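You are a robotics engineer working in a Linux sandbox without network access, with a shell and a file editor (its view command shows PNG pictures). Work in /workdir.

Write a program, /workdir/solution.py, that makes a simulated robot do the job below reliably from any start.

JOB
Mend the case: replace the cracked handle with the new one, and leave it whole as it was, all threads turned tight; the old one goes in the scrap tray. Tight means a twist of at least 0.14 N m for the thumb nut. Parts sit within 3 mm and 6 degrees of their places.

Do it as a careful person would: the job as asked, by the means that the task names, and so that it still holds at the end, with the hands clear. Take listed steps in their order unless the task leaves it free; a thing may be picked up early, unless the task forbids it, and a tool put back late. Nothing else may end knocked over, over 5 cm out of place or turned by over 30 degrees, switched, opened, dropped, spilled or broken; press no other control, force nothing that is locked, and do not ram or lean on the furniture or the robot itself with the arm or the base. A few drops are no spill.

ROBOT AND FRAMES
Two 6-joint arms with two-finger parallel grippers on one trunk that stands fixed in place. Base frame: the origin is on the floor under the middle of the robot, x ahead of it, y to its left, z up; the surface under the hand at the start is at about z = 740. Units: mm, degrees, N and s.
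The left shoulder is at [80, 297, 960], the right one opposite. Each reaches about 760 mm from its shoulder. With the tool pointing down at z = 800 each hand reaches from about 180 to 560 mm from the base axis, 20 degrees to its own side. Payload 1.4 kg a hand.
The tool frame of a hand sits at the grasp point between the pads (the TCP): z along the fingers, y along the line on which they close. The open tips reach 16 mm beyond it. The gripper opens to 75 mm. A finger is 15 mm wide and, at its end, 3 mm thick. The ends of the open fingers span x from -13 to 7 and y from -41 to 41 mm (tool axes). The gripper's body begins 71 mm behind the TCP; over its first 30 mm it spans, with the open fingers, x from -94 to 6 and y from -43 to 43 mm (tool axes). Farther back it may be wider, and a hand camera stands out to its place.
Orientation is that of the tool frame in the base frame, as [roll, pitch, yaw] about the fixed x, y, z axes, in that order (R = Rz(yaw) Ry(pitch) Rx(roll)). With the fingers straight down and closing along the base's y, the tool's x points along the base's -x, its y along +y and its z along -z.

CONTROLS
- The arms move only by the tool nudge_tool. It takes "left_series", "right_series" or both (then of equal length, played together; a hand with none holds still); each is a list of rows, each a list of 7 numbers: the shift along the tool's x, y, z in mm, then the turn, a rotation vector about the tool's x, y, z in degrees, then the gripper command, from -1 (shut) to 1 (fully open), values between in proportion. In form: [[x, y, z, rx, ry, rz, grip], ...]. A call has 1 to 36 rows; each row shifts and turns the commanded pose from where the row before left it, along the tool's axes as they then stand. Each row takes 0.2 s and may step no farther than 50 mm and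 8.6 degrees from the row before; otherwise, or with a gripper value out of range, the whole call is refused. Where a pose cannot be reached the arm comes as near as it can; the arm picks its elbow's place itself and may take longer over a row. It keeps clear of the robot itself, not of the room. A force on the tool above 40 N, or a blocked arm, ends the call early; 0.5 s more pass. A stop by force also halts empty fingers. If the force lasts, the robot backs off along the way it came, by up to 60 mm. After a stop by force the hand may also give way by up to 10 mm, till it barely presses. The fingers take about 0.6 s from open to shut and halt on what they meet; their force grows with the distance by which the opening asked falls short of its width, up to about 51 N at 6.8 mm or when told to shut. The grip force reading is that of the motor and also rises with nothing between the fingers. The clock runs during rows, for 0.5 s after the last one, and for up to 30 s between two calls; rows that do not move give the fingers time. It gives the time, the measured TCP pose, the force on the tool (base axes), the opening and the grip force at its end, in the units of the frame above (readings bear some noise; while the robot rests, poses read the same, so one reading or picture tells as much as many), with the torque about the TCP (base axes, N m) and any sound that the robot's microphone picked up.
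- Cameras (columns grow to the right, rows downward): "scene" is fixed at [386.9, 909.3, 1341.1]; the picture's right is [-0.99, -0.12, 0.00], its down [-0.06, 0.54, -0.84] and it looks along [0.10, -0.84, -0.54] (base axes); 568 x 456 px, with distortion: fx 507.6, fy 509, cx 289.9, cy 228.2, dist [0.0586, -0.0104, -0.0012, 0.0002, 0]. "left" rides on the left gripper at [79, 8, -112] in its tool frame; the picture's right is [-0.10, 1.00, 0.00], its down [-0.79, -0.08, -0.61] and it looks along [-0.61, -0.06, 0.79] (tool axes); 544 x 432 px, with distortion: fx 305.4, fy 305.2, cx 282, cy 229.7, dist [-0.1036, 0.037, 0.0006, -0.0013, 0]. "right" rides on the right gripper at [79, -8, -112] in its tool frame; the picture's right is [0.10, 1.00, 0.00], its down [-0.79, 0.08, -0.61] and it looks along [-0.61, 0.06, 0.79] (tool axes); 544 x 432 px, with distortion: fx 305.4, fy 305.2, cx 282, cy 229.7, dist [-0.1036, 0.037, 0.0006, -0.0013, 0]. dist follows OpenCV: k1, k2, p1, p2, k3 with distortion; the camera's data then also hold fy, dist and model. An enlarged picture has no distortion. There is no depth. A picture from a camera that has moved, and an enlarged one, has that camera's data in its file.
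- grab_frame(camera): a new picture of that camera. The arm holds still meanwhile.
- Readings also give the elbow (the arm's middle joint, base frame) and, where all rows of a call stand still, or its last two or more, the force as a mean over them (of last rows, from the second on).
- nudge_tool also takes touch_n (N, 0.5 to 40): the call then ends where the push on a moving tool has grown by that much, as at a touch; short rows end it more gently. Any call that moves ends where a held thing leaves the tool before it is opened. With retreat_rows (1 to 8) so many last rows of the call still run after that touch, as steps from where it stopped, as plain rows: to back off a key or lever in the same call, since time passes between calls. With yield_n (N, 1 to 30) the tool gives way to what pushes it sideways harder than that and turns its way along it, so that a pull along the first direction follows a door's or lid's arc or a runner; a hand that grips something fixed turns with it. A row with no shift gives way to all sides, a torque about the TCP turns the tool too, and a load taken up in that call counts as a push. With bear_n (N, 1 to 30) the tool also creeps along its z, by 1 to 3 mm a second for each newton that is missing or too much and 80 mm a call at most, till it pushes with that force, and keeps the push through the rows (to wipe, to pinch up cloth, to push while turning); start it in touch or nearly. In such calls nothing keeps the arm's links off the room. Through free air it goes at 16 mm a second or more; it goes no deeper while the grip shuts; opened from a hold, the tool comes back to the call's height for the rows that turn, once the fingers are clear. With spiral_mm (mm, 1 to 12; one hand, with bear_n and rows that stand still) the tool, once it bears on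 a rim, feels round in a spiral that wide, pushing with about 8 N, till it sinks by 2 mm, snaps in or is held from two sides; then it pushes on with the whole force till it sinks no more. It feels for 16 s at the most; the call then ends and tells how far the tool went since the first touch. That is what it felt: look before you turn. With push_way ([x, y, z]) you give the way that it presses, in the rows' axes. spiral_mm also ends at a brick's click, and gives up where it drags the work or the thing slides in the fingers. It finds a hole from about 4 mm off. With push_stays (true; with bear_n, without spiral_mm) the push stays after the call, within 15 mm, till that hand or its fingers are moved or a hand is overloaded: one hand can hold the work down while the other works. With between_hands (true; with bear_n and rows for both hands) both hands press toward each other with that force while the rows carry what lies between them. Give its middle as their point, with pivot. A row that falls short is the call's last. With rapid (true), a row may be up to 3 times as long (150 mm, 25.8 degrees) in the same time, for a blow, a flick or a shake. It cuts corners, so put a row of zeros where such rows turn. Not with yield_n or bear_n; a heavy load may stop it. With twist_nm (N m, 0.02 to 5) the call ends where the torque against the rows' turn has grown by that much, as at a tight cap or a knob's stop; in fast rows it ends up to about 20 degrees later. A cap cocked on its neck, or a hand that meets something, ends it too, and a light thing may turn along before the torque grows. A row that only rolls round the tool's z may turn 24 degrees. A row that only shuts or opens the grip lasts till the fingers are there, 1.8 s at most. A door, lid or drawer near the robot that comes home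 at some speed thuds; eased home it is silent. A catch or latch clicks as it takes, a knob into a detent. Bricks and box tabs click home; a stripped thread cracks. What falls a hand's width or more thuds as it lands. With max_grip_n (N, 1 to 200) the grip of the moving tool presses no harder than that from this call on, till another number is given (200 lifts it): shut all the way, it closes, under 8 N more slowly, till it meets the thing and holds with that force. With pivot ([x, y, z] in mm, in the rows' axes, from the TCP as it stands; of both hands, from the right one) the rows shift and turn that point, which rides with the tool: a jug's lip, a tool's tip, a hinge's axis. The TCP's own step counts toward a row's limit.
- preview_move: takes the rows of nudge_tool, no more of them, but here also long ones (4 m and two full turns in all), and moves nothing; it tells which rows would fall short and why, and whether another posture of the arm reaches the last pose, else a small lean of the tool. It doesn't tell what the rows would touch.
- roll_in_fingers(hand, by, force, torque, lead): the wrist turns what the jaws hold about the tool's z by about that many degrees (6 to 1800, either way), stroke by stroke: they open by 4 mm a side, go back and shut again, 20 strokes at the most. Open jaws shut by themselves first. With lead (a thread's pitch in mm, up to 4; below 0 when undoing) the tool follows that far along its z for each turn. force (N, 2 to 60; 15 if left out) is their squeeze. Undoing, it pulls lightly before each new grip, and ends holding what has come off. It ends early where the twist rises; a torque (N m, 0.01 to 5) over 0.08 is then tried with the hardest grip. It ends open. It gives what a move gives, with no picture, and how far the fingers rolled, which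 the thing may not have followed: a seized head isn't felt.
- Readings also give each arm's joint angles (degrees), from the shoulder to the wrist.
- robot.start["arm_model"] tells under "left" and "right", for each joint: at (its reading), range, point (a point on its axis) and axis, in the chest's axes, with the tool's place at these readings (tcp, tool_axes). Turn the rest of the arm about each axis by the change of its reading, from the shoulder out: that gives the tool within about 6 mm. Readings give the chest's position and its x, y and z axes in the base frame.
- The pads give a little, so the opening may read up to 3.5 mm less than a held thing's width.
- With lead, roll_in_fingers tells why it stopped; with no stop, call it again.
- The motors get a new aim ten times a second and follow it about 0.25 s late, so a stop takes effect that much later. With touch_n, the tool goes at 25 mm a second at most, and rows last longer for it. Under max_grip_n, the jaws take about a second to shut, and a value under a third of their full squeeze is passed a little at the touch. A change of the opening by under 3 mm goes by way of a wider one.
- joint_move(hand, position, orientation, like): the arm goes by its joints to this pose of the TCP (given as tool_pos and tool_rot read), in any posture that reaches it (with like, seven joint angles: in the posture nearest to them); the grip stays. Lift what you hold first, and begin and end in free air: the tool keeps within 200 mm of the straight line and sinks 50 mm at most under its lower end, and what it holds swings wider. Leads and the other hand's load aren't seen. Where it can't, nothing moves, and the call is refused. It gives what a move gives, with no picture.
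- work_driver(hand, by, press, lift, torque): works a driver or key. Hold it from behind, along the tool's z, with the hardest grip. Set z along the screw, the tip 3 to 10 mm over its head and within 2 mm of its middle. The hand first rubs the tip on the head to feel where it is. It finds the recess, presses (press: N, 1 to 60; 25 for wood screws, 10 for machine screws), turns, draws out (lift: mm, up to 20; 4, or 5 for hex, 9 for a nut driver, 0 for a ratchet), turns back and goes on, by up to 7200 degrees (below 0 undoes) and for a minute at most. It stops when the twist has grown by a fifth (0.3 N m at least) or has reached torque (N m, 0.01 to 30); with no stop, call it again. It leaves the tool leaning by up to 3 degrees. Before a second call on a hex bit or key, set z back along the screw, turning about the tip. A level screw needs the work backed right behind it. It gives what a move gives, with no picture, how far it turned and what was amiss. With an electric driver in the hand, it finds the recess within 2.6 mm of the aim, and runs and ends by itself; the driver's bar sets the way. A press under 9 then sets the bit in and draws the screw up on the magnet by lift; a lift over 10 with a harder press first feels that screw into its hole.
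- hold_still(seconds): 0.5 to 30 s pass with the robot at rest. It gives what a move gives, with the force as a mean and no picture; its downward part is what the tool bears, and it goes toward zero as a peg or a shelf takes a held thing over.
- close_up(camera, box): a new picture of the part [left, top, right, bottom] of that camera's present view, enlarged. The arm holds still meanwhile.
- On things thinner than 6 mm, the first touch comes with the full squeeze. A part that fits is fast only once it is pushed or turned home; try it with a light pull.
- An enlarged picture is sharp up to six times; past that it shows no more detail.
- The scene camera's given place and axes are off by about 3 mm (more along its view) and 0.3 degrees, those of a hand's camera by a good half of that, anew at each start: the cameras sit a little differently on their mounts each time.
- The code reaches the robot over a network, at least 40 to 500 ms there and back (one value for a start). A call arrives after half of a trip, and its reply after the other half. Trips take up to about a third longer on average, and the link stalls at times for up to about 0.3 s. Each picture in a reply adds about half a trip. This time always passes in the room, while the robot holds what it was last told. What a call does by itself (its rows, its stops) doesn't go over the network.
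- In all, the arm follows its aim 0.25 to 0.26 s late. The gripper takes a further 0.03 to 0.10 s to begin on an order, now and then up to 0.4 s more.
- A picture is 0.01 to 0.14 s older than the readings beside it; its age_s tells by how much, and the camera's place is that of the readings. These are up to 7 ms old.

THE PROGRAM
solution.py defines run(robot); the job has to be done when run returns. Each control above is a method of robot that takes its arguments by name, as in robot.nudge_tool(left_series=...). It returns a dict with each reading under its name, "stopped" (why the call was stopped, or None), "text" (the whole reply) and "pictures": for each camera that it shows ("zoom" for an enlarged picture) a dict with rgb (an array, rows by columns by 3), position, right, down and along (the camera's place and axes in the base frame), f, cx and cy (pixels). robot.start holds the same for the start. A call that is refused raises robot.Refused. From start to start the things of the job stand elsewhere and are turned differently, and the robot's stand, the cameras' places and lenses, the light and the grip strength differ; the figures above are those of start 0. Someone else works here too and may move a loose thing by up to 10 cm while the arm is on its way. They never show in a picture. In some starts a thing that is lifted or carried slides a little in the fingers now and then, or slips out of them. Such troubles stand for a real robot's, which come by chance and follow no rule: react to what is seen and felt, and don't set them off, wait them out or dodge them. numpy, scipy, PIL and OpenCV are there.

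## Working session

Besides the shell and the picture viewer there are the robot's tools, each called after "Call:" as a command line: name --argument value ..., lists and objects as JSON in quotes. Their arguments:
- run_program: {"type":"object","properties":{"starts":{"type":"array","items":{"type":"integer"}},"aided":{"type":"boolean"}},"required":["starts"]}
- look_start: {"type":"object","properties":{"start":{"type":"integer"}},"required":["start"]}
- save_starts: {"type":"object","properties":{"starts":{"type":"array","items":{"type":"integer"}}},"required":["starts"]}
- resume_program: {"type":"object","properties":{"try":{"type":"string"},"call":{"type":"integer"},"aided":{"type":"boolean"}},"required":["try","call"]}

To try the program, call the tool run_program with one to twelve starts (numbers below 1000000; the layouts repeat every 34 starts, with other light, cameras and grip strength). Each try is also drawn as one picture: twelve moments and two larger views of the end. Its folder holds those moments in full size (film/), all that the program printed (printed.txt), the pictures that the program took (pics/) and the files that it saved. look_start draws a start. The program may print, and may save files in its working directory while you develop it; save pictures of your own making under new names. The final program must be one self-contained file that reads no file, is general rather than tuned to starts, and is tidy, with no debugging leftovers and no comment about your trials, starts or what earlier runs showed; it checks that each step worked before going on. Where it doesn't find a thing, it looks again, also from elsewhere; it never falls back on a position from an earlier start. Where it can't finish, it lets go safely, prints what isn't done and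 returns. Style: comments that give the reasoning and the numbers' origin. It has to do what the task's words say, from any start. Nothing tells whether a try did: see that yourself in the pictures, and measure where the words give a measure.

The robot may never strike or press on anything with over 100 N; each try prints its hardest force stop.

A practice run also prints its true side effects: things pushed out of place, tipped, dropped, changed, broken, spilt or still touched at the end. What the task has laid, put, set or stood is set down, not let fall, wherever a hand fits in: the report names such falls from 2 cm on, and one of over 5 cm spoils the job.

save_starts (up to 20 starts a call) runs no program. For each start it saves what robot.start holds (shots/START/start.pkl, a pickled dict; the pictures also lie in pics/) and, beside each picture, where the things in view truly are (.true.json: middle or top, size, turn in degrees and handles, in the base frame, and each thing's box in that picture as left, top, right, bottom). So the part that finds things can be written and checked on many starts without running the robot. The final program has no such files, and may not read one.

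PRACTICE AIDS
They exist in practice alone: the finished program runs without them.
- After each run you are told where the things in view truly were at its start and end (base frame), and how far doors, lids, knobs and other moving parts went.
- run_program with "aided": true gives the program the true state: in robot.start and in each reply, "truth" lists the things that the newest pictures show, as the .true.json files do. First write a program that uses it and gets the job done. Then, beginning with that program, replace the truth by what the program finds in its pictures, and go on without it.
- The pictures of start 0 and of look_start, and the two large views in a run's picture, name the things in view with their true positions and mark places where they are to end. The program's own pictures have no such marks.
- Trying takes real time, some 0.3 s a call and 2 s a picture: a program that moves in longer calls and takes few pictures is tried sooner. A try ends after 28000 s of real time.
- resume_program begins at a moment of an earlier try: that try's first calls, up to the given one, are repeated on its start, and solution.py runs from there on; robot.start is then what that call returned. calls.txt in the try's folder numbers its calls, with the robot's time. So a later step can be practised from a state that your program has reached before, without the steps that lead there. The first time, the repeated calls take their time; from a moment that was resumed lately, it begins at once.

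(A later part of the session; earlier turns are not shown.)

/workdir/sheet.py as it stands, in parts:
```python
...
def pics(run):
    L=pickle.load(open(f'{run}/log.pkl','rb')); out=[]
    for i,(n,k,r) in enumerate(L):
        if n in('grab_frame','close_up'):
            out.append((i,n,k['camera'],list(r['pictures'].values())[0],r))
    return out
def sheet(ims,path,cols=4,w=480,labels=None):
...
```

```bash
cd /workdir && ls && cat mk.sh && cat src/a_base.py src/b_view.py
```

```text
a1.py
a2.py
a3.py
a4.py
a5.py
cam4.pkl
exp.py
kin.py
lib0.py
mk.sh
pics
runs
sheet.py
shots
solution.py
src
start0
tab.py
v
cat src/a_base.py src/b_view.py src/c_hand.py exp.py src/z_dev.py > solution.py
import cv2
import numpy as np
from scipy.spatial.transform import Rotation

HANDS = ("left", "right")
SIDE = {"left": 1, "right": -1}          # sign of y on each hand's own side
TABLE_Z = 740.0
LID_Z = 838.8
STITCH_X, STITCH_Y = 70.8, 135.8
WALL_X, WALL_Y = 78.8, 143.8
WALL_SEAMS = (-25.6, -37.4, -89.8)
STUD_Y = 100.0
DOWN = np.diag([-1.0, 1.0, -1.0])        # fingers down, camera on the robot's side


def rot(rotvec_deg):
    return cv2.Rodrigues(np.radians(np.asarray(rotvec_deg, float)))[0]


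def rotvec(R):
    return Rotation.from_matrix(R).as_rotvec(degrees=True)


def frame(p=(0, 0, 0), R=None):
    T = np.eye(4)
    T[:3, 3] = p
    if R is not None:
        T[:3, :3] = R
    return T


def inv(T):
    return frame(-T[:3, :3].T @ T[:3, 3], T[:3, :3].T)


def apply(T, points):
    return np.asarray(points, float) @ T[:3, :3].T + T[:3, 3]


def displaced(T, d):
    """T shifted by d[:3] and turned by d[3:] about its own origin (outer axes)."""
    return frame(T[:3, 3] + d[:3], rot(d[3:]) @ T[:3, :3])


def difference(A, B):
    """The d for which displaced(B, d) is A."""
    return np.r_[A[:3, 3] - B[:3, 3], rotvec(A[:3, :3] @ B[:3, :3].T)]


def yawed(deg):
    return rot([0, 0, deg])


def unit(v):
    return v / np.linalg.norm(v, axis=-1, keepdims=True)


class Arm:
    """Kinematics of one arm from robot.start, with a model of its errors."""
    JOINTS = [0, 1, 3, 4, 5, 6]           # the third of the seven readings is a dummy
    ERROR_SD = np.r_[0.7, 0.7, 0.9, 2.0, 2.5, 3.5, 0.4, 0.4, 0.8, 2, 2, 2, 0.3, 0.3, 1.5, 1.5, 1.5, 0.4, 0.4]

    def __init__(self, start, hand):
        model, chest = start["arm_model"][hand], np.array(start["chest position"])
        self.at = np.array(model["at"])[self.JOINTS]
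        self.axes = unit(np.array(model["axis"])[self.JOINTS])
        self.points = np.array(model["point"])[self.JOINTS] + chest
        self.limits = np.array(model["range"])[self.JOINTS]
        self.tool = frame(np.array(model["tcp"]) + chest,
                          Rotation.from_matrix(np.array(model["tool_axes"]).T).as_matrix())

    def forward(self, q):
        """Tool pose, and each joint's axis and point, at the joint angles q."""
        T, axes, points = np.eye(4), np.empty((6, 3)), np.empty((6, 3))
        for i, (axis, point) in enumerate(zip(self.axes, self.points)):
            axes[i], points[i] = T[:3, :3] @ axis, apply(T, point)
            R = rot(axis * (q[i] - self.at[i]))
            T = T @ frame(point - R @ point, R)
        return T @ self.tool, axes, points

    def inverse(self, T, q):
        """Joint angles for T near q, and how far (deg) they stay inside the limits."""
        weight = np.r_[1, 1, 1, 3.5, 3.5, 3.5]       # 1 degree moves the wrist by 3.5 mm
        q = np.array(q, float)
        for _ in range(30):
            now, axes, points = self.forward(q)
            miss = difference(T, now) * weight
            if np.linalg.norm(miss) < 0.05:
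                return q, min((q - self.limits[:, 0]).min(), (self.limits[:, 1] - q).min())
            J = np.vstack([np.radians(np.cross(axes, now[:3, 3] - points)).T, axes.T]) * weight[:, None]
            step = np.linalg.solve(J.T @ J + 0.005 * np.eye(6), J.T @ miss)
            q += step * min(1.0, 20 / np.abs(step).max())
            q[2] = max(q[2], 16.0)                   # the elbow is straight at 14 degrees
        return q, -np.linalg.norm(miss)

    def true_pose(self, read, q, e):
        """Where the tool truly is when it reads `read`, given the error parameters e."""
        ideal, _, points = self.forward(q)
        lever = np.linalg.norm((points[4] - points[1:4])[:, :2], axis=1) / 300
        offsets = e[:6] + np.r_[0, e[6:9] * lever, 0, 0]
        T = read @ inv(ideal) @ self.forward(q + offsets)[0]
        stand = frame(points[0] + e[9:12], rot([e[12], e[13], 0])) @ frame(-points[0])
        return stand @ T @ frame(e[14:17], rot([e[17], e[18], 0]))


class View:
    """An undistorted picture with the pose of its camera (x right, y down, z along)."""

    def __init__(self, picture):
        self.rgb = np.asarray(picture["rgb"], np.float32)
        self.f, self.centre = picture["f"], np.array([picture["cx"], picture["cy"]])
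        axes = np.array([picture["right"], picture["down"], picture["along"]]).T
        self.read = frame(picture["position"], Rotation.from_matrix(axes).as_matrix())
        self.pose = self.read

    def project(self, points, pose=None):
        local = apply(inv(self.pose if pose is None else pose), points)
        return local[..., :2] / np.maximum(local[..., 2:], 1.0) * self.f + self.centre

    def inside(self, pixels, border=4):
        size = np.array(self.rgb.shape[1::-1])
        return ((pixels > border) & (pixels < size - 1 - border)).all(-1)

    def sample(self, pixels, image=None):
        image = self.rgb if image is None else image
        flat = pixels.reshape(len(pixels), -1, 2).astype(np.float32)
        values = cv2.remap(image, flat, None, cv2.INTER_LINEAR, borderMode=cv2.BORDER_REPLICATE)
        return values.reshape(pixels.shape[:-1] + image.shape[2:])

    def on_level(self, pixels, z):
        """The points at height z that the pixels show."""
        flat = (np.asarray(pixels, float) - self.centre) / self.f
        rays = np.concatenate([flat, np.ones_like(flat[..., :1])], -1) @ self.pose[:3, :3].T
        return self.pose[:3, 3] + rays * (z - self.pose[2, 3]) / np.minimum(rays[..., 2:], -1e-3)


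def seam_model():
    """Points along the case's stitched seams: place, direction, face normal, seam number."""
    seams = []
    for s in (1, -1):
        seams.append(([s * STITCH_X, -124, 0], [s * STITCH_X, 124, 0], [0, 0, 1]))
        seams.append(([-59, s * STITCH_Y, 0], [59, s * STITCH_Y, 0], [0, 0, 1]))
    for s in (1, -1):
        for z in WALL_SEAMS:
            seams.append(([s * WALL_X, -130, z], [s * WALL_X, 130, z], [s, 0, 0]))
            seams.append(([-65, s * WALL_Y, z], [65, s * WALL_Y, z], [0, s, 0]))
    rows = []
    for number, (a, b, normal) in enumerate(np.array(seams, float)):
        count = round(np.linalg.norm(b - a) / 10)
        rows += [np.r_[a + (b - a) * (i + 0.5) / count, unit(b - a), normal, number] for i in range(count)]
    rows = np.array(rows)
    return rows[:, :3], rows[:, 3:6], rows[:, 6:9], rows[:, 9].astype(int)


SEAM_POINTS, SEAM_ALONG, SEAM_NORMALS, SEAM_NUMBER = seam_model()


def greenish(rgb):
    return (rgb[..., 1] > 1.08 * rgb[..., 0]) & (rgb[..., 1] > 1.0 * rgb[..., 2])


def find_seams(view, camera, reach):
    """Look across each seam, up to `reach` pixels, for the pale thread on green leather."""
    facing = (unit(camera[:3, 3] - SEAM_POINTS) * SEAM_NORMALS).sum(1) > 0.3
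    pixels = view.project(SEAM_POINTS, camera)
    which = np.flatnonzero(facing & view.inside(pixels) & (reach < 5 or SEAM_NUMBER < 4))
    if len(which) == 0:
        return which, np.zeros((0, 2)), np.zeros((0, 2))
    # A mean over 10 mm of seam bridges the gaps between the stitches.
    run = view.project(SEAM_POINTS[which, None] + SEAM_ALONG[which, None] * np.linspace(-5, 5, 21)[:, None], camera)
    across = unit(run[:, -1] - run[:, 0])[:, ::-1] * [-1, 1]
    steps = np.arange(-reach - 3, reach + 3.01, 0.5)
    profile = view.sample(run[:, :, None] + across[:, None, None] * steps[:, None]).mean(1)
    before, middle, after = profile[:, :-12], profile[:, 6:-6], profile[:, 12:]
    ground = np.maximum(before[..., 0], after[..., 0])
    ridge = (middle[..., 0] - ground) / (ground + 20) * (greenish(before) & greenish(after))
    rows, peak = np.arange(len(which)), ridge.argmax(1)
    near = profile[rows[:, None], peak[:, None] + np.arange(3, 10), 0] - ground[rows, peak, None]
    near = np.clip(near, 1e-6, None)
    offset = steps[peak + 6] + near @ np.linspace(-1.5, 1.5, 7) / near.sum(1)
    good = ridge[rows, peak] > 0.25
    return which[good], (pixels[which] + across * offset[:, None])[good], across[good]


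def fit_seams(view, prior, covariance, reaches):
    """Camera pose in the case's frame: (change from prior, its covariance, matched points)."""
    information, d = np.linalg.inv(covariance), np.zeros(6)
    for reach in reaches:
        which, pixels, across = find_seams(view, displaced(prior, d), reach)

        def misses(change):
            return ((view.project(SEAM_POINTS[which], displaced(prior, change)) - pixels) * across).sum(1)

        J = np.stack([(misses(d + 0.01 * step) - misses(d)) / 0.01 for step in np.eye(6)], 1)
        for scale in np.geomspace(reach / 2, 0.25, 6):
            miss = misses(d)
            weight = 1 / (1 + (miss / scale) ** 2) ** 2 / max(scale, 0.4) ** 2
            H = J.T @ (J * weight[:, None]) + information
            d = d - np.linalg.solve(H, J.T @ (weight * miss) + information @ d)
    return d, np.linalg.inv(H), which[np.abs(misses(d)) < 0.4]


class Tracker:
    """Kalman filter for the case's place (x, y, yaw) and both arms' error parameters."""
    PLAY_SD = np.r_[0.7, 0.7, 0.7, 0.25, 0.25, 0.25]

    def __init__(self, start):
        self.arms = {hand: Arm(start, hand) for hand in HANDS}
        n = len(Arm.ERROR_SD)
        self.part = {"left": slice(3, 3 + n), "right": slice(3 + n, 3 + 2 * n)}
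        self.x = np.zeros(3 + 2 * n)
        self.P = np.diag(np.r_[15, 15, 5, Arm.ERROR_SD, Arm.ERROR_SD] ** 2)
        self.play = {hand: np.zeros(6) for hand in HANDS}

    def case(self, x=None):
        x = self.x if x is None else x
        return frame([x[0], x[1], LID_Z], yawed(x[2]))

    def loosen(self, mm, degrees):
        self.P[:3, :3] += np.diag([mm ** 2, mm ** 2, degrees ** 2])

    def tool(self, hand, read, q):
        return displaced(self.arms[hand].true_pose(read, q, self.x[self.part[hand]]), self.play[hand])

    def linearised(self, hand, read, q, view):
        """The camera's expected pose in the case's frame, its Jacobian and covariances."""
        mount = inv(read) @ view.read

        def camera(x, play):
            return inv(self.case(x)) @ displaced(self.arms[hand].true_pose(read, q, x[self.part[hand]]), play) @ mount

        still = np.zeros(6)
        prior = camera(self.x, still)
        J = np.zeros((6, len(self.x)))
        for i in np.r_[0:3, self.part[hand]]:
            J[:, i] = difference(camera(self.x + 0.01 * np.eye(len(self.x))[i], still), prior) / 0.01
        G = np.stack([difference(camera(self.x, 0.01 * step), prior) / 0.01 for step in np.eye(6)], 1)
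        return prior, J, J @ self.P @ J.T + G * self.PLAY_SD ** 2 @ G.T

    def absorb(self, hand, read, q, view, prior, J, S, d, after):
        gain = self.P @ J.T @ np.linalg.inv(S)
        self.x = self.x + gain @ d
        self.P = self.P - gain @ (S - after) @ gain.T
        tool = self.case() @ displaced(prior, d) @ inv(view.read) @ read
        self.play[hand] = difference(tool, self.arms[hand].true_pose(read, q, self.x[self.part[hand]]))
```

```bash
cd /workdir && cat src/c_hand.py src/z_dev.py exp.py sheet.py tab.py
```

```text
class Hand:
    """One arm, moved in true coordinates as the tracker knows them."""

    def __init__(self, job, name):
        self.job, self.name, self.side = job, name, SIDE[name]
        self.arm = job.tracker.arms[name]
        self.opening = 75.0
        self.aim = self.read                  # the commanded pose, as the arm would read it

    def reading(self, what):
        return self.job.readings[f"{self.name}_{what}"]

    @property
    def read(self):
        return frame(self.reading("tool_pos"),
                     Rotation.from_euler("xyz", self.reading("tool_rot"), degrees=True).as_matrix())

    @property
    def q(self):
        return np.array(self.reading("joint angles"))[Arm.JOINTS]

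    @property
    def pose(self):
        return self.job.tracker.tool(self.name, self.read, self.q)

    def to_read(self, target):
        """What the arm has to read for the tool to be truly at target; joints and margin."""
        read, q = displaced(target, difference(self.read, self.pose)), self.q
        for _ in range(3):
            q, margin = self.arm.inverse(read, q)
            read = displaced(read, difference(target, self.job.tracker.tool(self.name, read, q)))
        return read, q, margin

    def rows(self, reads, mm, degrees):
        rows, now = [], self.aim
        for goal in reads:
            d = difference(goal, now)
            count = int(max(np.linalg.norm(d[:3]) / mm, np.linalg.norm(d[3:]) / degrees)) + 1
            for _ in range(count):
                step = d / count
                rows.append([*(step[:3] @ now[:3, :3]), *(step[3:] @ now[:3, :3]), self.opening / 37.5 - 1])
                now = displaced(now, step)
        return [[float(v) for v in row] for row in rows]

    def play(self, rows, **options):
        for first in range(0, len(rows), 36):
            reply = self.job.call("nudge_tool", **{f"{self.name}_series": rows[first:first + 36]}, **options)
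            if reply["stopped"] or "out of reach" in reply["text"]:
                self.aim = self.read
                break
            for row in rows[first:first + 36]:
                self.aim = self.aim @ frame(row[:3], rot(row[3:6]))
        return reply

    def sync(self):
        read = self.read
        self.job.call("joint_move", hand=self.name, position=self.reading("tool_pos"),
                      orientation=self.reading("tool_rot"), like=self.reading("joint angles"))
        self.aim = read

    def land(self, target, mm=0.9, tries=8):
        for _ in range(tries):
            miss = difference(target, self.pose)
            if np.abs(miss[:3]).max() < mm:
                return True
            self.play(self.rows([displaced(self.aim, 0.7 * miss)], 10, 4))
        return False

    def move(self, *targets, mm=25, degrees=8, **options):
        return self.play(self.rows([self.to_read(T)[0] for T in targets], mm, degrees), **options)

    def shift(self, vector, mm=10, **options):
        return self.play(self.rows([displaced(self.aim, np.r_[vector, 0, 0, 0])], mm, 4), **options)

    def still(self, rows=1, **options):
        return self.play([[0, 0, 0, 0, 0, 0, self.opening / 37.5 - 1]] * rows, **options)

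    def grip(self, opening, **options):
        self.opening = opening
        self.still(2, **options)
        return self.reading("finger_gap")

    def picture(self, box=(0, 0, 544, 432)):
        reply = self.job.call("close_up", camera=self.name, box=[int(v) for v in box])
        return View(reply["pictures"]["zoom"])

    def look(self, reaches=(8, 3, 2)):
        view, tracker = self.picture(), self.job.tracker
        prior, J, S = tracker.linearised(self.name, self.read, self.q, view)
        d, after, matched = fit_seams(view, prior, S, reaches)
        print("   look", len(matched), d.round(2))
        if len(matched) > 20:
            tracker.absorb(self.name, self.read, self.q, view, prior, J, S, d, after)
        view.pose = self.pose @ inv(self.read) @ view.read
        return view

    def settle(self, local, mm=0.5, degrees=0.5, tries=6):
        for _ in range(tries):
            self.look()
            d = difference(self.job.tracker.case() @ local, self.pose)
            print("   settle", d.round(2))
            if np.linalg.norm(d[:3]) < mm and np.linalg.norm(d[3:]) < degrees:
                return True
            self.move(self.job.tracker.case() @ local)
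        return False


class Base:
    def __init__(self, robot):
        self.robot, self.readings = robot, dict(robot.start)
        self.tracker = Tracker(robot.start)
        self.left, self.right = Hand(self, "left"), Hand(self, "right")

    def call(self, control, **arguments):
        reply = getattr(self.robot, control)(**arguments)
        self.readings.update(reply)
        return reply

# ---------------- development logging ----------------
import pickle
np.set_printoptions(suppress=True, precision=2, linewidth=200)
LOG = []
_STD = ('clock', 'left_', 'right_', 'chest', 'left joints', 'right joints')
class Spy:
    def __init__(s, robot):
        s.robot = robot; s.start = robot.start; s.Refused = robot.Refused; s.last = dict(robot.start); s.h = 'left'
        LOG.append(('start', {}, robot.start))
    def __getattr__(s, name):
        def f(**k):
            try: r = getattr(s.robot, name)(**k)
            except s.robot.Refused as e:
                print(name, 'REFUSED', e); raise
            s.last.update(r); L = dict(s.last)
            if 'pictures' in L: L['pictures'] = {a: {c: d for c, d in b.items() if c != 'rgb' or name in ('close_up', 'grab_frame')} for a, b in L['pictures'].items()}
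            LOG.append((name, k, L))
            extra = [l for l in r['text'].split('\n') if not l.startswith(_STD)]
            if name not in ('grab_frame', 'close_up'):
                h = s.h = k.get('hand') or ('left' if 'left_series' in k else 'right' if 'right_series' in k else s.h)
                print(f'#{len(LOG)-1}', name[:6], h[0], {a: b for a, b in k.items() if 'series' not in a and a != 'hand'} or '', 't', L['clock'], L[h + '_tool_pos'], L[h + '_tool_rot'], 'F', L[h + '_ft_force'], 'M', L[h + '_moment'][2], 'gap', L[h + '_finger_gap'], L[h + '_finger_force'], r['stopped'] or '', extra or '')
            else: print(f'#{len(LOG)-1} pic', k['camera'][0])
            return r
        return f
_run = run
def run(robot):
    try: _run(Spy(robot))
    finally:
        pickle.dump(LOG, open('log.pkl', 'wb')); print('\n' + ' ' * 2000)

def tr(j,names=('nut','case')): return [(t['name'][:2],t['centre'],t['yaw'],t['tilt']) for t in j.readings['truth'] if any(n in t['name'] for n in names) and 'centre' in t and t['centre'][1]>-50]
def run(robot):
    j=Base(robot); L,R=j.left,j.right; T=j.tracker; T.x[:3]=[415,0,0]
    L.sync(); R.move(frame([270,-250,1000],DOWN))
    L.move(frame([400,60,1000],rot([0,-10,0])@DOWN)); L.look((24,12,6,3,2))
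    nut=lambda z,yaw=0: T.case()@frame([0,100,z],yawed(yaw)@DOWN)@frame([0,1.8,0])
    def where(): return (inv(T.case())@L.pose@frame([0,-1.8,0]))[:3,3]
    L.opening=32
    L.move(nut(60,30)); L.look()
    L.move(nut(45,-90)); L.look()
    z=25.5
    L.move(nut(z,-90),mm=5); L.look()
    for k in range(20):
        L.land(nut(z,-90)); a=where()
        L.grip(0); b=where()
        L.move(*[nut(z+0.5*(y+90)/180,y) for y in range(-75,76,15)]); z+=0.46
        c=where(); L.shift([0,0,6]); L.still(3); d=where()
        print('>>',k,a,b,c,d,L.reading('ft_force'),L.reading('finger_gap'),tr(j))
        if d[2]-c[2]>3.5: break
        L.shift([0,0,-6])
        L.grip(32)
        L.move(*[nut(z+2,y) for y in range(60,-91,-15)],nut(z,-90))
    L.picture((220,120,340,240))
    L.shift([0,0,10]); L.look(); L.picture((220,120,340,240)); j.call('close_up',camera='scene',box=[220,200,300,280]); print('>>',tr(j))
    L.move(nut(z+12,0)); L.shift([25,0,0]); L.look(); L.picture((220,80,340,200)); j.call('close_up',camera='scene',box=[220,200,300,280]); print('>>',tr(j))
import pickle,sys,numpy as np,cv2
def pics(run):
    L=pickle.load(open(f'{run}/log.pkl','rb')); out=[]
    for i,(n,k,r) in enumerate(L):
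        if n in('grab_frame','close_up'):
            out.append((i,n,k['camera'],list(r['pictures'].values())[0],r))
    return out
def sheet(ims,path,cols=4,w=480,labels=None):
    T=[]
    for j,im in enumerate(ims):
        t=cv2.resize(np.ascontiguousarray(im),(w,int(w*0.8)),interpolation=cv2.INTER_AREA)
        if labels: cv2.putText(t,str(labels[j]),(5,22),0,0.7,(255,255,0),2)
        T.append(t)
    while len(T)%cols: T.append(T[0]*0)
    cv2.imwrite(path,np.vstack([np.hstack(T[i:i+cols]) for i in range(0,len(T),cols)])[:,:,::-1])
import json,pickle
for s in range(34):
    d=pickle.load(open(f'shots/{s}/start.pkl','rb'))
    th={}
    for c in ['scene','left','right']:
        for t in json.load(open(f'shots/{s}/pics/000_{c}.true.json'))['things']:
            if 'centre' in t: th[(t['name'],tuple(t['centre']))]=t
    print(s,'L',d['left_tool_pos'],'R',d['right_tool_pos'],'cam',d['pictures']['scene']['position'])
    for (n,c),t in sorted(th.items()):
        print('     ',n,c,t['size'],t['yaw'],t['tilt'],t['foot_top_z'])
```

```bash
cd /workdir && ls runs runs/008 v | head -100; cat shots/2/pics/000_scene.true.json | head -c 5000; cat kin.py | head -60
```

```text
runs:
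003_start0
004_start2
005_start2
006_start2
007_start2
008_start2

v:
a.png
b.png
sc0.png
sc1.png
sc2.png
{"time_s": 0.0, "things": [{"name": "handle", "centre": [432.0, 291.0, 765.0], "size": [232.0, 28.0, 52.0], "yaw": 4.0, "tilt": 0, "foot_top_z": [739.0, 790.0], "box": [106, 356, 291, 411]}, {"name": "thumb nut", "centre": [415.0, 100.0, 853.0], "size": [20.0, 20.0, 14.0], "yaw": -90.0, "tilt": 0, "foot_top_z": [846.0, 860.0], "box": [250, 249, 264, 262]}, {"name": "thumb nut", "centre": [415.0, -100.0, 853.0], "size": [20.0, 20.0, 14.0], "yaw": -90.0, "tilt": 0, "foot_top_z": [846.0, 860.0], "box": [288, 214, 298, 223]}, {"name": "cracked handle", "centre": [415.0, 0.0, 865.0], "size": [232.0, 28.0, 52.0], "yaw": -90.0, "tilt": 0, "foot_top_z": [839.0, 890.0], "box": [247, 209, 300, 267]}, {"name": "scrap tray", "top": [365.0, -245.0, 744.0], "size": [109.0, 274.0], "yaw": -90.0}, {"name": "scrap tray", "centre": [365.0, -245.0, 755.0], "size": [115.0, 280.0, 30.0], "yaw": -90.0, "tilt": 0, "foot_top_z": [740.0, 770.0], "box": [338, 231, 405, 267]}, {"name": "case", "centre": [413.0, 0.0, 796.0], "size": [290.0, 163.0, 112.0], "yaw": -90.0, "tilt": 0, "foot_top_z": [740.0, 852.0], "box": [195, 216, 340, 343]}, {"name": "leather ring", "centre": [305.0, -440.0, 746.0], "size": [34.0, 34.0, 12.0], "yaw": -90.0, "tilt": 0, "foot_top_z": [740.0, 752.0], "box": [367, 221, 381, 230]}, {"name": "leather ring", "centre": [385.0, -440.0, 746.0], "size": [30.0, 30.0, 12.0], "yaw": -90.0, "tilt": 0, "foot_top_z": [740.0, 752.0], "box": [334, 218, 346, 227]}, {"name": "steel washer", "centre": [465.0, -432.0, 744.0], "size": [32.0, 32.0, 8.0], "yaw": -90.0, "tilt": 0, "foot_top_z": [740.0, 748.0]}, {"name": "leaflet", "centre": [676.0, -93.0, 873.0], "size": [420.0, 193.0, 265.0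], "yaw": -104.0, "tilt": 0, "foot_top_z": [740.0, 1005.0], "box": [29, 115, 252, 319]}, {"name": "rubber end cap", "centre": [290.0, -525.0, 759.0], "size": [26.0, 26.0, 20.0], "yaw": -90.0, "tilt": 0, "foot_top_z": [749.0, 768.0], "box": [379, 206, 389, 213]}, {"name": "leather ring", "centre": [370.0, -515.0, 746.0], "size": [32.0, 32.0, 12.0], "yaw": -90.0, "tilt": 0, "foot_top_z": [740.0, 752.0], "box": [345, 210, 358, 218]}, {"name": "plug stand", "centre": [290.0, -525.0, 748.0], "size": [44.0, 44.0, 16.0], "yaw": -90.0, "tilt": 0, "foot_top_z": [740.0, 756.0], "box": [375, 213, 393, 220]}]}import numpy as np, pickle
from scipy.spatial.transform import Rotation as Ro
def rot(ax,deg): 
    return Ro.from_rotvec(np.radians(deg)*np.asarray(ax,float)).as_matrix()
class Arm:
    def __init__(s,start,h):
        m=start['arm_model'][h]; s.idx=[0,1,3,4,5,6]
        s.at=np.array(m['at'])[s.idx]; s.ax=np.array(m['axis'])[s.idx]; s.ax/=np.linalg.norm(s.ax,axis=1)[:,None]
        s.pt=np.array(m['point'])[s.idx]+start['chest position']; s.rng=np.array(m['range'])[s.idx]
        s.p=np.array(m['tcp'])+start['chest position']; s.R=np.array(m['tool_axes']).T
    def fk(s,q,jac=False):
        R=np.eye(3); t=np.zeros(3); A=[];P=[]
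        for i in range(6):
            A.append(R@s.ax[i]); P.append(R@s.pt[i]+t)
            Ri=rot(s.ax[i],q[i]-s.at[i]); t=t+R@(s.pt[i]-Ri@s.pt[i]); R=R@Ri
        p=R@s.p+t; Rt=R@s.R
        if not jac: return p,Rt
        A=np.array(A);P=np.array(P)
        return p,Rt,np.vstack([np.cross(A,p-P).T,A.T]),P
    def ik(s,p,R,q=None):
        q=s.at.copy() if q is None else np.array(q,float)
        for _ in range(40):
            p0,R0,J,_P=s.fk(q,True)
            e=np.r_[p-p0,200*Ro.from_matrix(R@R0.T).as_rotvec()]
            if np.linalg.norm(e)<0.01: break
            J=J*np.r_[1,1,1,200,200,200][:,None]
            d=np.degrees(np.linalg.solve(J.T@J+np.eye(6)*20,J.T@e))
            q=q+d*min(1,20/np.abs(d).max())
        return q,np.linalg.norm(e)
    def margin(s,q): return np.minimum(q-s.rng[:,0],s.rng[:,1]-q)
if __name__=='__main__':
    st=pickle.load(open('shots/0/start.pkl','rb'))
    L=pickle.load(open('runs/003_start0/log.pkl','rb'))
    a=Arm(st,'left')
    for n,k,r in L:
        if n=='nudge_tool':
            q=np.array(r['left_joint angles'])[a.idx]; p,R=a.fk(q)
            print(q,np.round(p-r['left_tool_pos'],1),np.round(Ro.from_matrix(R@Ro.from_euler('xyz',r['left_tool_rot'],degrees=True).as_matrix().T).as_rotvec(degrees=True),2))
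    D=np.diag([-1.,1,-1])
    for z in (760,800,860,900,950,1000,1050):
        print('z',z)
        for r in (200,250,300,350,400,450,500,550,600):
            q,e=a.ik(np.array([60+r,300,z]),D)
            print('   ',r,np.round(q),round(e,1),np.round(a.margin(q).min()))ls: cannot access 'runs/008': No such file or directory
```

View /workdir/start0/pics/000_scene.png

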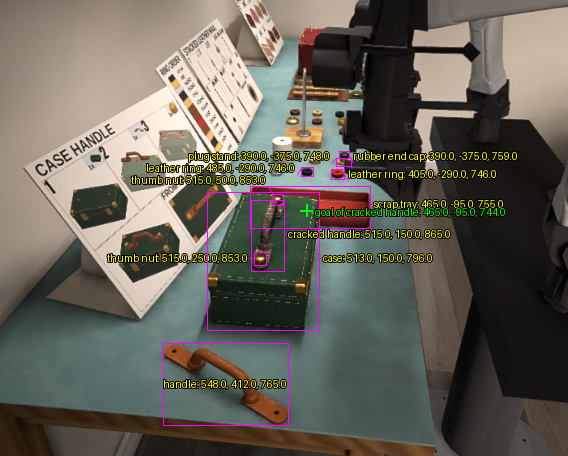

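```bash
cd /workdir && ls runs/008_start2 runs/003_start0 && python -c "
from sheet import *
P=pics('runs/008_start2'); print([(p[0],p[2]) for p in P])
sheet([p[3]['rgb'] for p in P],'v/a.png',cols=4,w=440,labels=[p[0] for p in P])
P=pics('runs/003_start0'); print([(p[0],p[2]) for p in P])
sheet([p[3]['rgb'] for p in P],'v/b.png',cols=4,w=440,labels=[p[0] for p in P])
"; python tab.py | grep -E "^[0-9]|  handle|  case" | awk '{printf "%s%s", ($1 ~ /^[0-9]/ ? "\n" : " | "), $0}' | sed 's/  */ /g' | cut -c1-230
```

```text
runs/003_start0:
calls.txt
film
film.png
log.pkl
pics
printed.txt
solution.py

runs/008_start2:
calls.txt
film
film.png
log.pkl
pics
printed.txt
solution.py
[(4, 'left'), (6, 'left'), (8, 'left'), (10, 'left'), (217, 'left'), (219, 'left'), (220, 'left'), (221, 'scene'), (224, 'left'), (225, 'left'), (226, 'scene')]
[(0, 'scene'), (1, 'scene'), (2, 'scene'), (7, 'left'), (9, 'left'), (16, 'left')]

0 L [297.7, 257.9, 1000.0] R [271.9, -28.0, 1000.2] cam [ 386.9 909.3 1341.1] | case (513.0, 150.0, 796.0) [290.0, 163.0, 112.0] -90.0 0 [740.0, 852.0] | handle (548.0, 412.0, 765.0) [232.0, 28.0, 52.0] 152.0 0 [739.0, 790.0]
1 L [306.7, 250.4, 1000.1] R [271.4, -23.6, 1000.3] cam [ 92.6 878.8 1223.1] | case (413.0, 150.0, 796.0) [290.0, 163.0, 112.0] -90.0 0 [740.0, 852.0] | handle (385.0, 408.0, 765.0) [232.0, 28.0, 52.0] -11.0 0 [739.0, 790.0]
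2 L [300.8, 143.3, 1000.6] R [296.5, -153.8, 1000.1] cam [ 163.6 831.6 1134.1] | case (413.0, 0.0, 796.0) [290.0, 163.0, 112.0] -90.0 0 [740.0, 852.0] | handle (432.0, 291.0, 765.0) [232.0, 28.0, 52.0] 4.0 0 [739.0, 790.0]
3 L [306.8, 134.8, 1000.7] R [305.2, -127.6, 1000.4] cam [ -46.7 -663.4 1226.9] | case (463.0, 0.0, 796.0) [290.0, 163.0, 112.0] -90.0 0 [740.0, 852.0] | handle (391.0, 186.0, 765.0) [232.0, 28.0, 52.0] -173.0 0 [739.0, 790.0]
4 L [321.9, 229.3, 1000.6] R [312.3, -120.3, 1000.4] cam [ 226.4 21.4 1767.3] | case (463.0, 50.0, 796.0) [290.0, 163.0, 112.0] -90.0 0 [740.0, 852.0] | handle (417.0, 334.0, 765.0) [232.0, 28.0, 52.0] 4.0 0 [739.0, 790.0]
5 L [241.0, 487.5, 999.6] R [265.7, -60.0, 1000.5] cam [ 175.2 194.8 1811.9] | case (413.0, 50.0, 796.0) [290.0, 163.0, 112.0] -90.0 0 [740.0, 852.0] | handle (464.0, 292.0, 765.0) [232.0, 28.0, 52.0] -149.0 0 [739.0, 790.0]
6 L [282.2, 273.2, 1024.3] R [272.0, -25.9, 999.6] cam [ 235.9 665. 1547.1] | case (513.0, 150.0, 796.0) [290.0, 163.0, 112.0] -90.0 0 [740.0, 852.0] | handle (470.0, 377.0, 765.0) [232.0, 28.0, 52.0] 16.0 0 [739.0, 790.0]
7 L [253.2, 101.0, 1021.2] R [282.9, -177.7, 1000.5] cam [ -62.2 668.1 1164.6] | case (414.0, -50.0, 796.0) [290.0, 163.0, 112.0] -90.0 0 [740.0, 852.0] | handle (438.0, 227.0, 765.0) [232.0, 28.0, 52.0] -16.0 0 [739.0, 790.0]
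8 L [268.1, 57.3, 1000.5] R [288.0, -170.8, 1000.6] cam [ 61.7 628.8 1343.5] | case (464.0, -50.0, 796.0) [290.0, 163.0, 112.0] -90.0 0 [740.0, 852.0] | handle (452.0, 229.0, 765.0) [232.0, 28.0, 52.0] -164.0 0 [739.0, 790.0]
9 L [276.5, 189.8, 1031.7] R [268.8, -46.1, 1000.2] cam [ 126.5 877.8 1143.6] | case (413.0, 50.0, 796.0) [290.0, 163.0, 112.0] -90.0 0 [740.0, 852.0] | handle (319.0, 311.0, 765.0) [232.0, 28.0, 52.0] 157.0 0 [739.0, 790.0]
10 L [223.2, 495.5, 1032.5] R [265.5, -69.0, 1000.4] cam [ 183.9 -685.9 1148.9] | case (463.0, 100.0, 796.0) [290.0, 163.0, 112.0] -90.0 0 [740.0, 852.0] | handle (501.0, 294.0, 765.0) [232.0, 28.0, 52.0] -8.0 0 [739.0, 790.0]
11 L [279.5, 434.3, 999.8] R [326.7, -221.5, 1000.2] cam [ 14.4 139.4 1772.6] | case (413.0, -50.0, 796.0) [290.0, 163.0, 112.0] -90.0 0 [740.0, 852.0] | handle (435.0, 172.0, 765.0) [232.0, 28.0, 52.0] -3.0 0 [739.0, 790.0]
12 L [285.2, 176.7, 1000.4] R [310.0, -118.9, 1000.7] cam [ 304.8 174. 1742.5] | case (513.0, 50.0, 796.0) [290.0, 163.0, 112.0] -90.0 0 [740.0, 852.0] | handle (516.0, 292.0, 765.0) [232.0, 28.0, 52.0] -8.0 0 [739.0, 790.0]
13 L [321.3, 229.5, 1000.3] R [269.9, -40.0, 1000.3] cam [ 43.3 830.5 1162.7] | case (413.0, 100.0, 796.0) [290.0, 163.0, 112.0] -90.0 0 [740.0, 852.0] | handle (429.0, 344.0, 765.0) [232.0, 28.0, 52.0] 160.0 0 [739.0, 790.0]
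14 L [306.4, 248.4, 1000.4] R [270.8, -40.1, 1001.1] cam [ 251.1 -45.6 1752. ] | case (513.0, 100.0, 796.0) [290.0, 163.0, 112.0] -90.0 0 [740.0, 852.0] | handle (517.0, 345.0, 765.0) [232.0, 28.0, 52.0] 139.0 0 [739.0, 790.0]
15 L [260.3, 87.0, 1000.2] R [312.3, -120.8, 1000.0] cam [ -22.6 673.3 1193.3] | case (413.0, 0.0, 796.0) [290.0, 163.0, 112.0] -90.0 0 [740.0, 852.0] | handle (304.0, 194.0, 765.0) [232.0, 28.0, 52.0] -11.0 0 [739.0, 790.0]
16 L [325.1, 223.2, 1000.4] R [271.3, -23.2, 1000.2] cam [ 239.9 -417.2 1581.1] | case (463.0, 100.0, 796.0) [290.0, 163.0, 112.0] -90.0 0 [740.0, 852.0] | handle (456.0, 365.0, 765.0) [232.0, 28.0, 52.0] 169.0 0 [739.0, 790.0]
17 L [300.0, 150.5, 1000.0] R [299.0, -148.4, 1000.4] cam [ 48.5 35. 1750.8] | case (413.0, 0.0, 796.0) [290.0, 163.0, 112.0] -90.0 0 [740.0, 852.0] | handle (329.0, 263.0, 765.0) [232.0, 28.0, 52.0] 18.0 0 [739.0, 790.0]
18 L [222.8, 502.4, 1023.7] R [267.1, -59.6, 1000.2] cam [ 201.6 -472.7 1543.4] | case (463.0, 100.0, 796.0) [290.0, 163.0, 112.0] -90.0 0 [740.0, 852.0] | handle (400.0, 324.0, 765.0) [232.0, 28.0, 52.0] -12.0 0 [739.0, 790.0]
19 L [277.6, 184.2, 1000.1] R [264.8, -78.3, 1000.4] cam [ 159.9 797.2 1176.4] | case (463.0, 50.0, 796.0) [290.0, 163.0, 112.0] -90.0 0 [740.0, 852.0] | handle (486.0, 282.0, 765.0) [232.0, 28.0, 52.0] -164.0 0 [739.0, 790.0]
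20 L [306.6, 136.5, 1000.1] R [264.7, -72.7, 1024.5] cam [ 20.6 672.4 1362.2] | case (413.0, 50.0, 796.0) [290.0, 163.0, 112.0] -90.0 0 [740.0, 852.0] | handle (439.0, 264.0, 765.0) [232.0, 28.0, 52.0] -161.0 0 [739.0, 790.0]
21 L [281.2, 180.4, 1000.2] R [257.6, -91.2, 1000.4] cam [ 292.7 846.7 1137.6] | case (513.0, 50.0, 796.0) [290.0, 163.0, 112.0] -90.0 0 [740.0, 852.0] | handle (515.0, 303.0, 765.0) [232.0, 28.0, 52.0] 7.0 0 [739.0, 790.0]
22 L [218.1, 494.6, 1033.5] R [267.9, -59.0, 1000.1] cam [ -48.4 916.2 1090. ] | case (463.0, 100.0, 796.0) [290.0, 163.0, 112.0] -90.0 0 [740.0, 852.0] | handle (364.0, 315.0, 765.0) [232.0, 28.0, 52.0] 5.0 0 [739.0, 790.0]
23 L [226.9, 498.7, 1000.6] R [264.7, -66.8, 1000.7] cam [ 250.2 73.9 1790.4] | case (513.0, 100.0, 796.0) [290.0, 163.0, 112.0] -90.0 0 [740.0, 852.0] | handle (494.0, 320.0, 765.0) [232.0, 28.0, 52.0] 8.0 0 [739.0, 790.0]
24 L [267.0, 66.3, 1000.3] R [292.1, -165.2, 1000.4] cam [ 240.8 589.8 1495.4] | case (414.0, -50.0, 796.0) [290.0, 163.0, 112.0] -90.0 0 [740.0, 852.0] | handle (296.0, 197.0, 765.0) [232.0, 28.0, 52.0] 165.0 0 [739.0, 790.0]
25 L [294.2, 264.3, 1000.0] R [266.5, -57.0, 1000.4] cam [ 74. 874.2 1118.9] | case (413.0, 100.0, 796.0) [290.0, 163.0, 112.0] -90.0 0 [740.0, 852.0] | handle (439.0, 380.0, 765.0) [232.0, 28.0, 52.0] -168.0 0 [739.0, 790.0]
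26 L [313.7, 238.4, 999.8] R [267.4, -51.8, 1020.6] cam [ 307.1 174.1 1776.8] | case (513.0, 100.0, 796.0) [290.0, 163.0, 112.0] -90.0 0 [740.0, 852.0] | handle (411.0, 348.0, 765.0) [232.0, 28.0, 52.0] -160.0 0 [739.0, 790.0]
27 L [295.2, 158.6, 1000.5] R [261.6, -81.8, 999.8] cam [ 210.6 820.4 1205.9] | case (413.0, 50.0, 796.0) [290.0, 163.0, 112.0] -90.0 0 [740.0, 852.0] | handle (293.0, 249.0, 765.0) [232.0, 28.0, 52.0] -14.0 0 [739.0, 790.0]
28 L [301.4, 255.3, 1000.4] R [269.9, -32.3, 1000.3] cam [ 220.3 951.8 1167.7] | case (463.0, 150.0, 796.0) [290.0, 163.0, 112.0] -90.0 0 [740.0, 852.0] | handle (446.0, 429.0, 765.0) [232.0, 28.0, 52.0] -5.0 0 [739.0, 790.0]
29 L [308.5, 128.2, 1000.5] R [305.3, -135.0, 1000.0] cam [ 46.2 694.4 1071.6] | case (464.0, -50.0, 796.0) [290.0, 163.0, 112.0] -90.0 0 [740.0, 852.0] | handle (461.0, 211.0, 765.0) [232.0, 28.0, 52.0] 15.0 0 [739.0, 790.0]
30 L [282.7, 434.5, 998.8] R [323.6, -230.9, 1000.2] cam [ -50.3 777.8 1308.3] | case (413.0, -50.0, 796.0) [290.0, 163.0, 112.0] -90.0 0 [740.0, 852.0] | handle (348.0, 170.0, 765.0) [232.0, 28.0, 52.0] 158.0 0 [739.0, 790.0]
31 L [325.9, 285.9, 1000.5] R [268.1, -39.7, 1000.4] cam [ 253.4 -657.9 1272.5] | case (463.0, 100.0, 796.0) [290.0, 163.0, 112.0] -90.0 0 [740.0, 852.0] | handle (369.0, 372.0, 765.0) [232.0, 28.0, 52.0] 21.0 0 [739.0, 790.0]
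32 L [322.1, 227.3, 1000.1] R [263.7, -74.0, 1000.1] cam [ 154.1 138.7 1736.5] | case (413.0, 50.0, 796.0) [290.0, 163.0, 112.0] -90.0 0 [740.0, 852.0] | handle (396.0, 277.0, 765.0) [232.0, 28.0, 52.0] -16.0 0 [739.0, 790.0]
33 L [253.4, 303.1, 1000.1] R [273.8, -2.2, 999.3] cam [ 21.7 889. 1108.5] | case (413.0, 150.0, 796.0) [290.0, 163.0, 112.0] -90.0 0 [740.0, 852.0] | handle (313.0, 406.0, 765.0) [232.0, 28.0, 52.0] -1.0 0 [739.0, 790.0]
```

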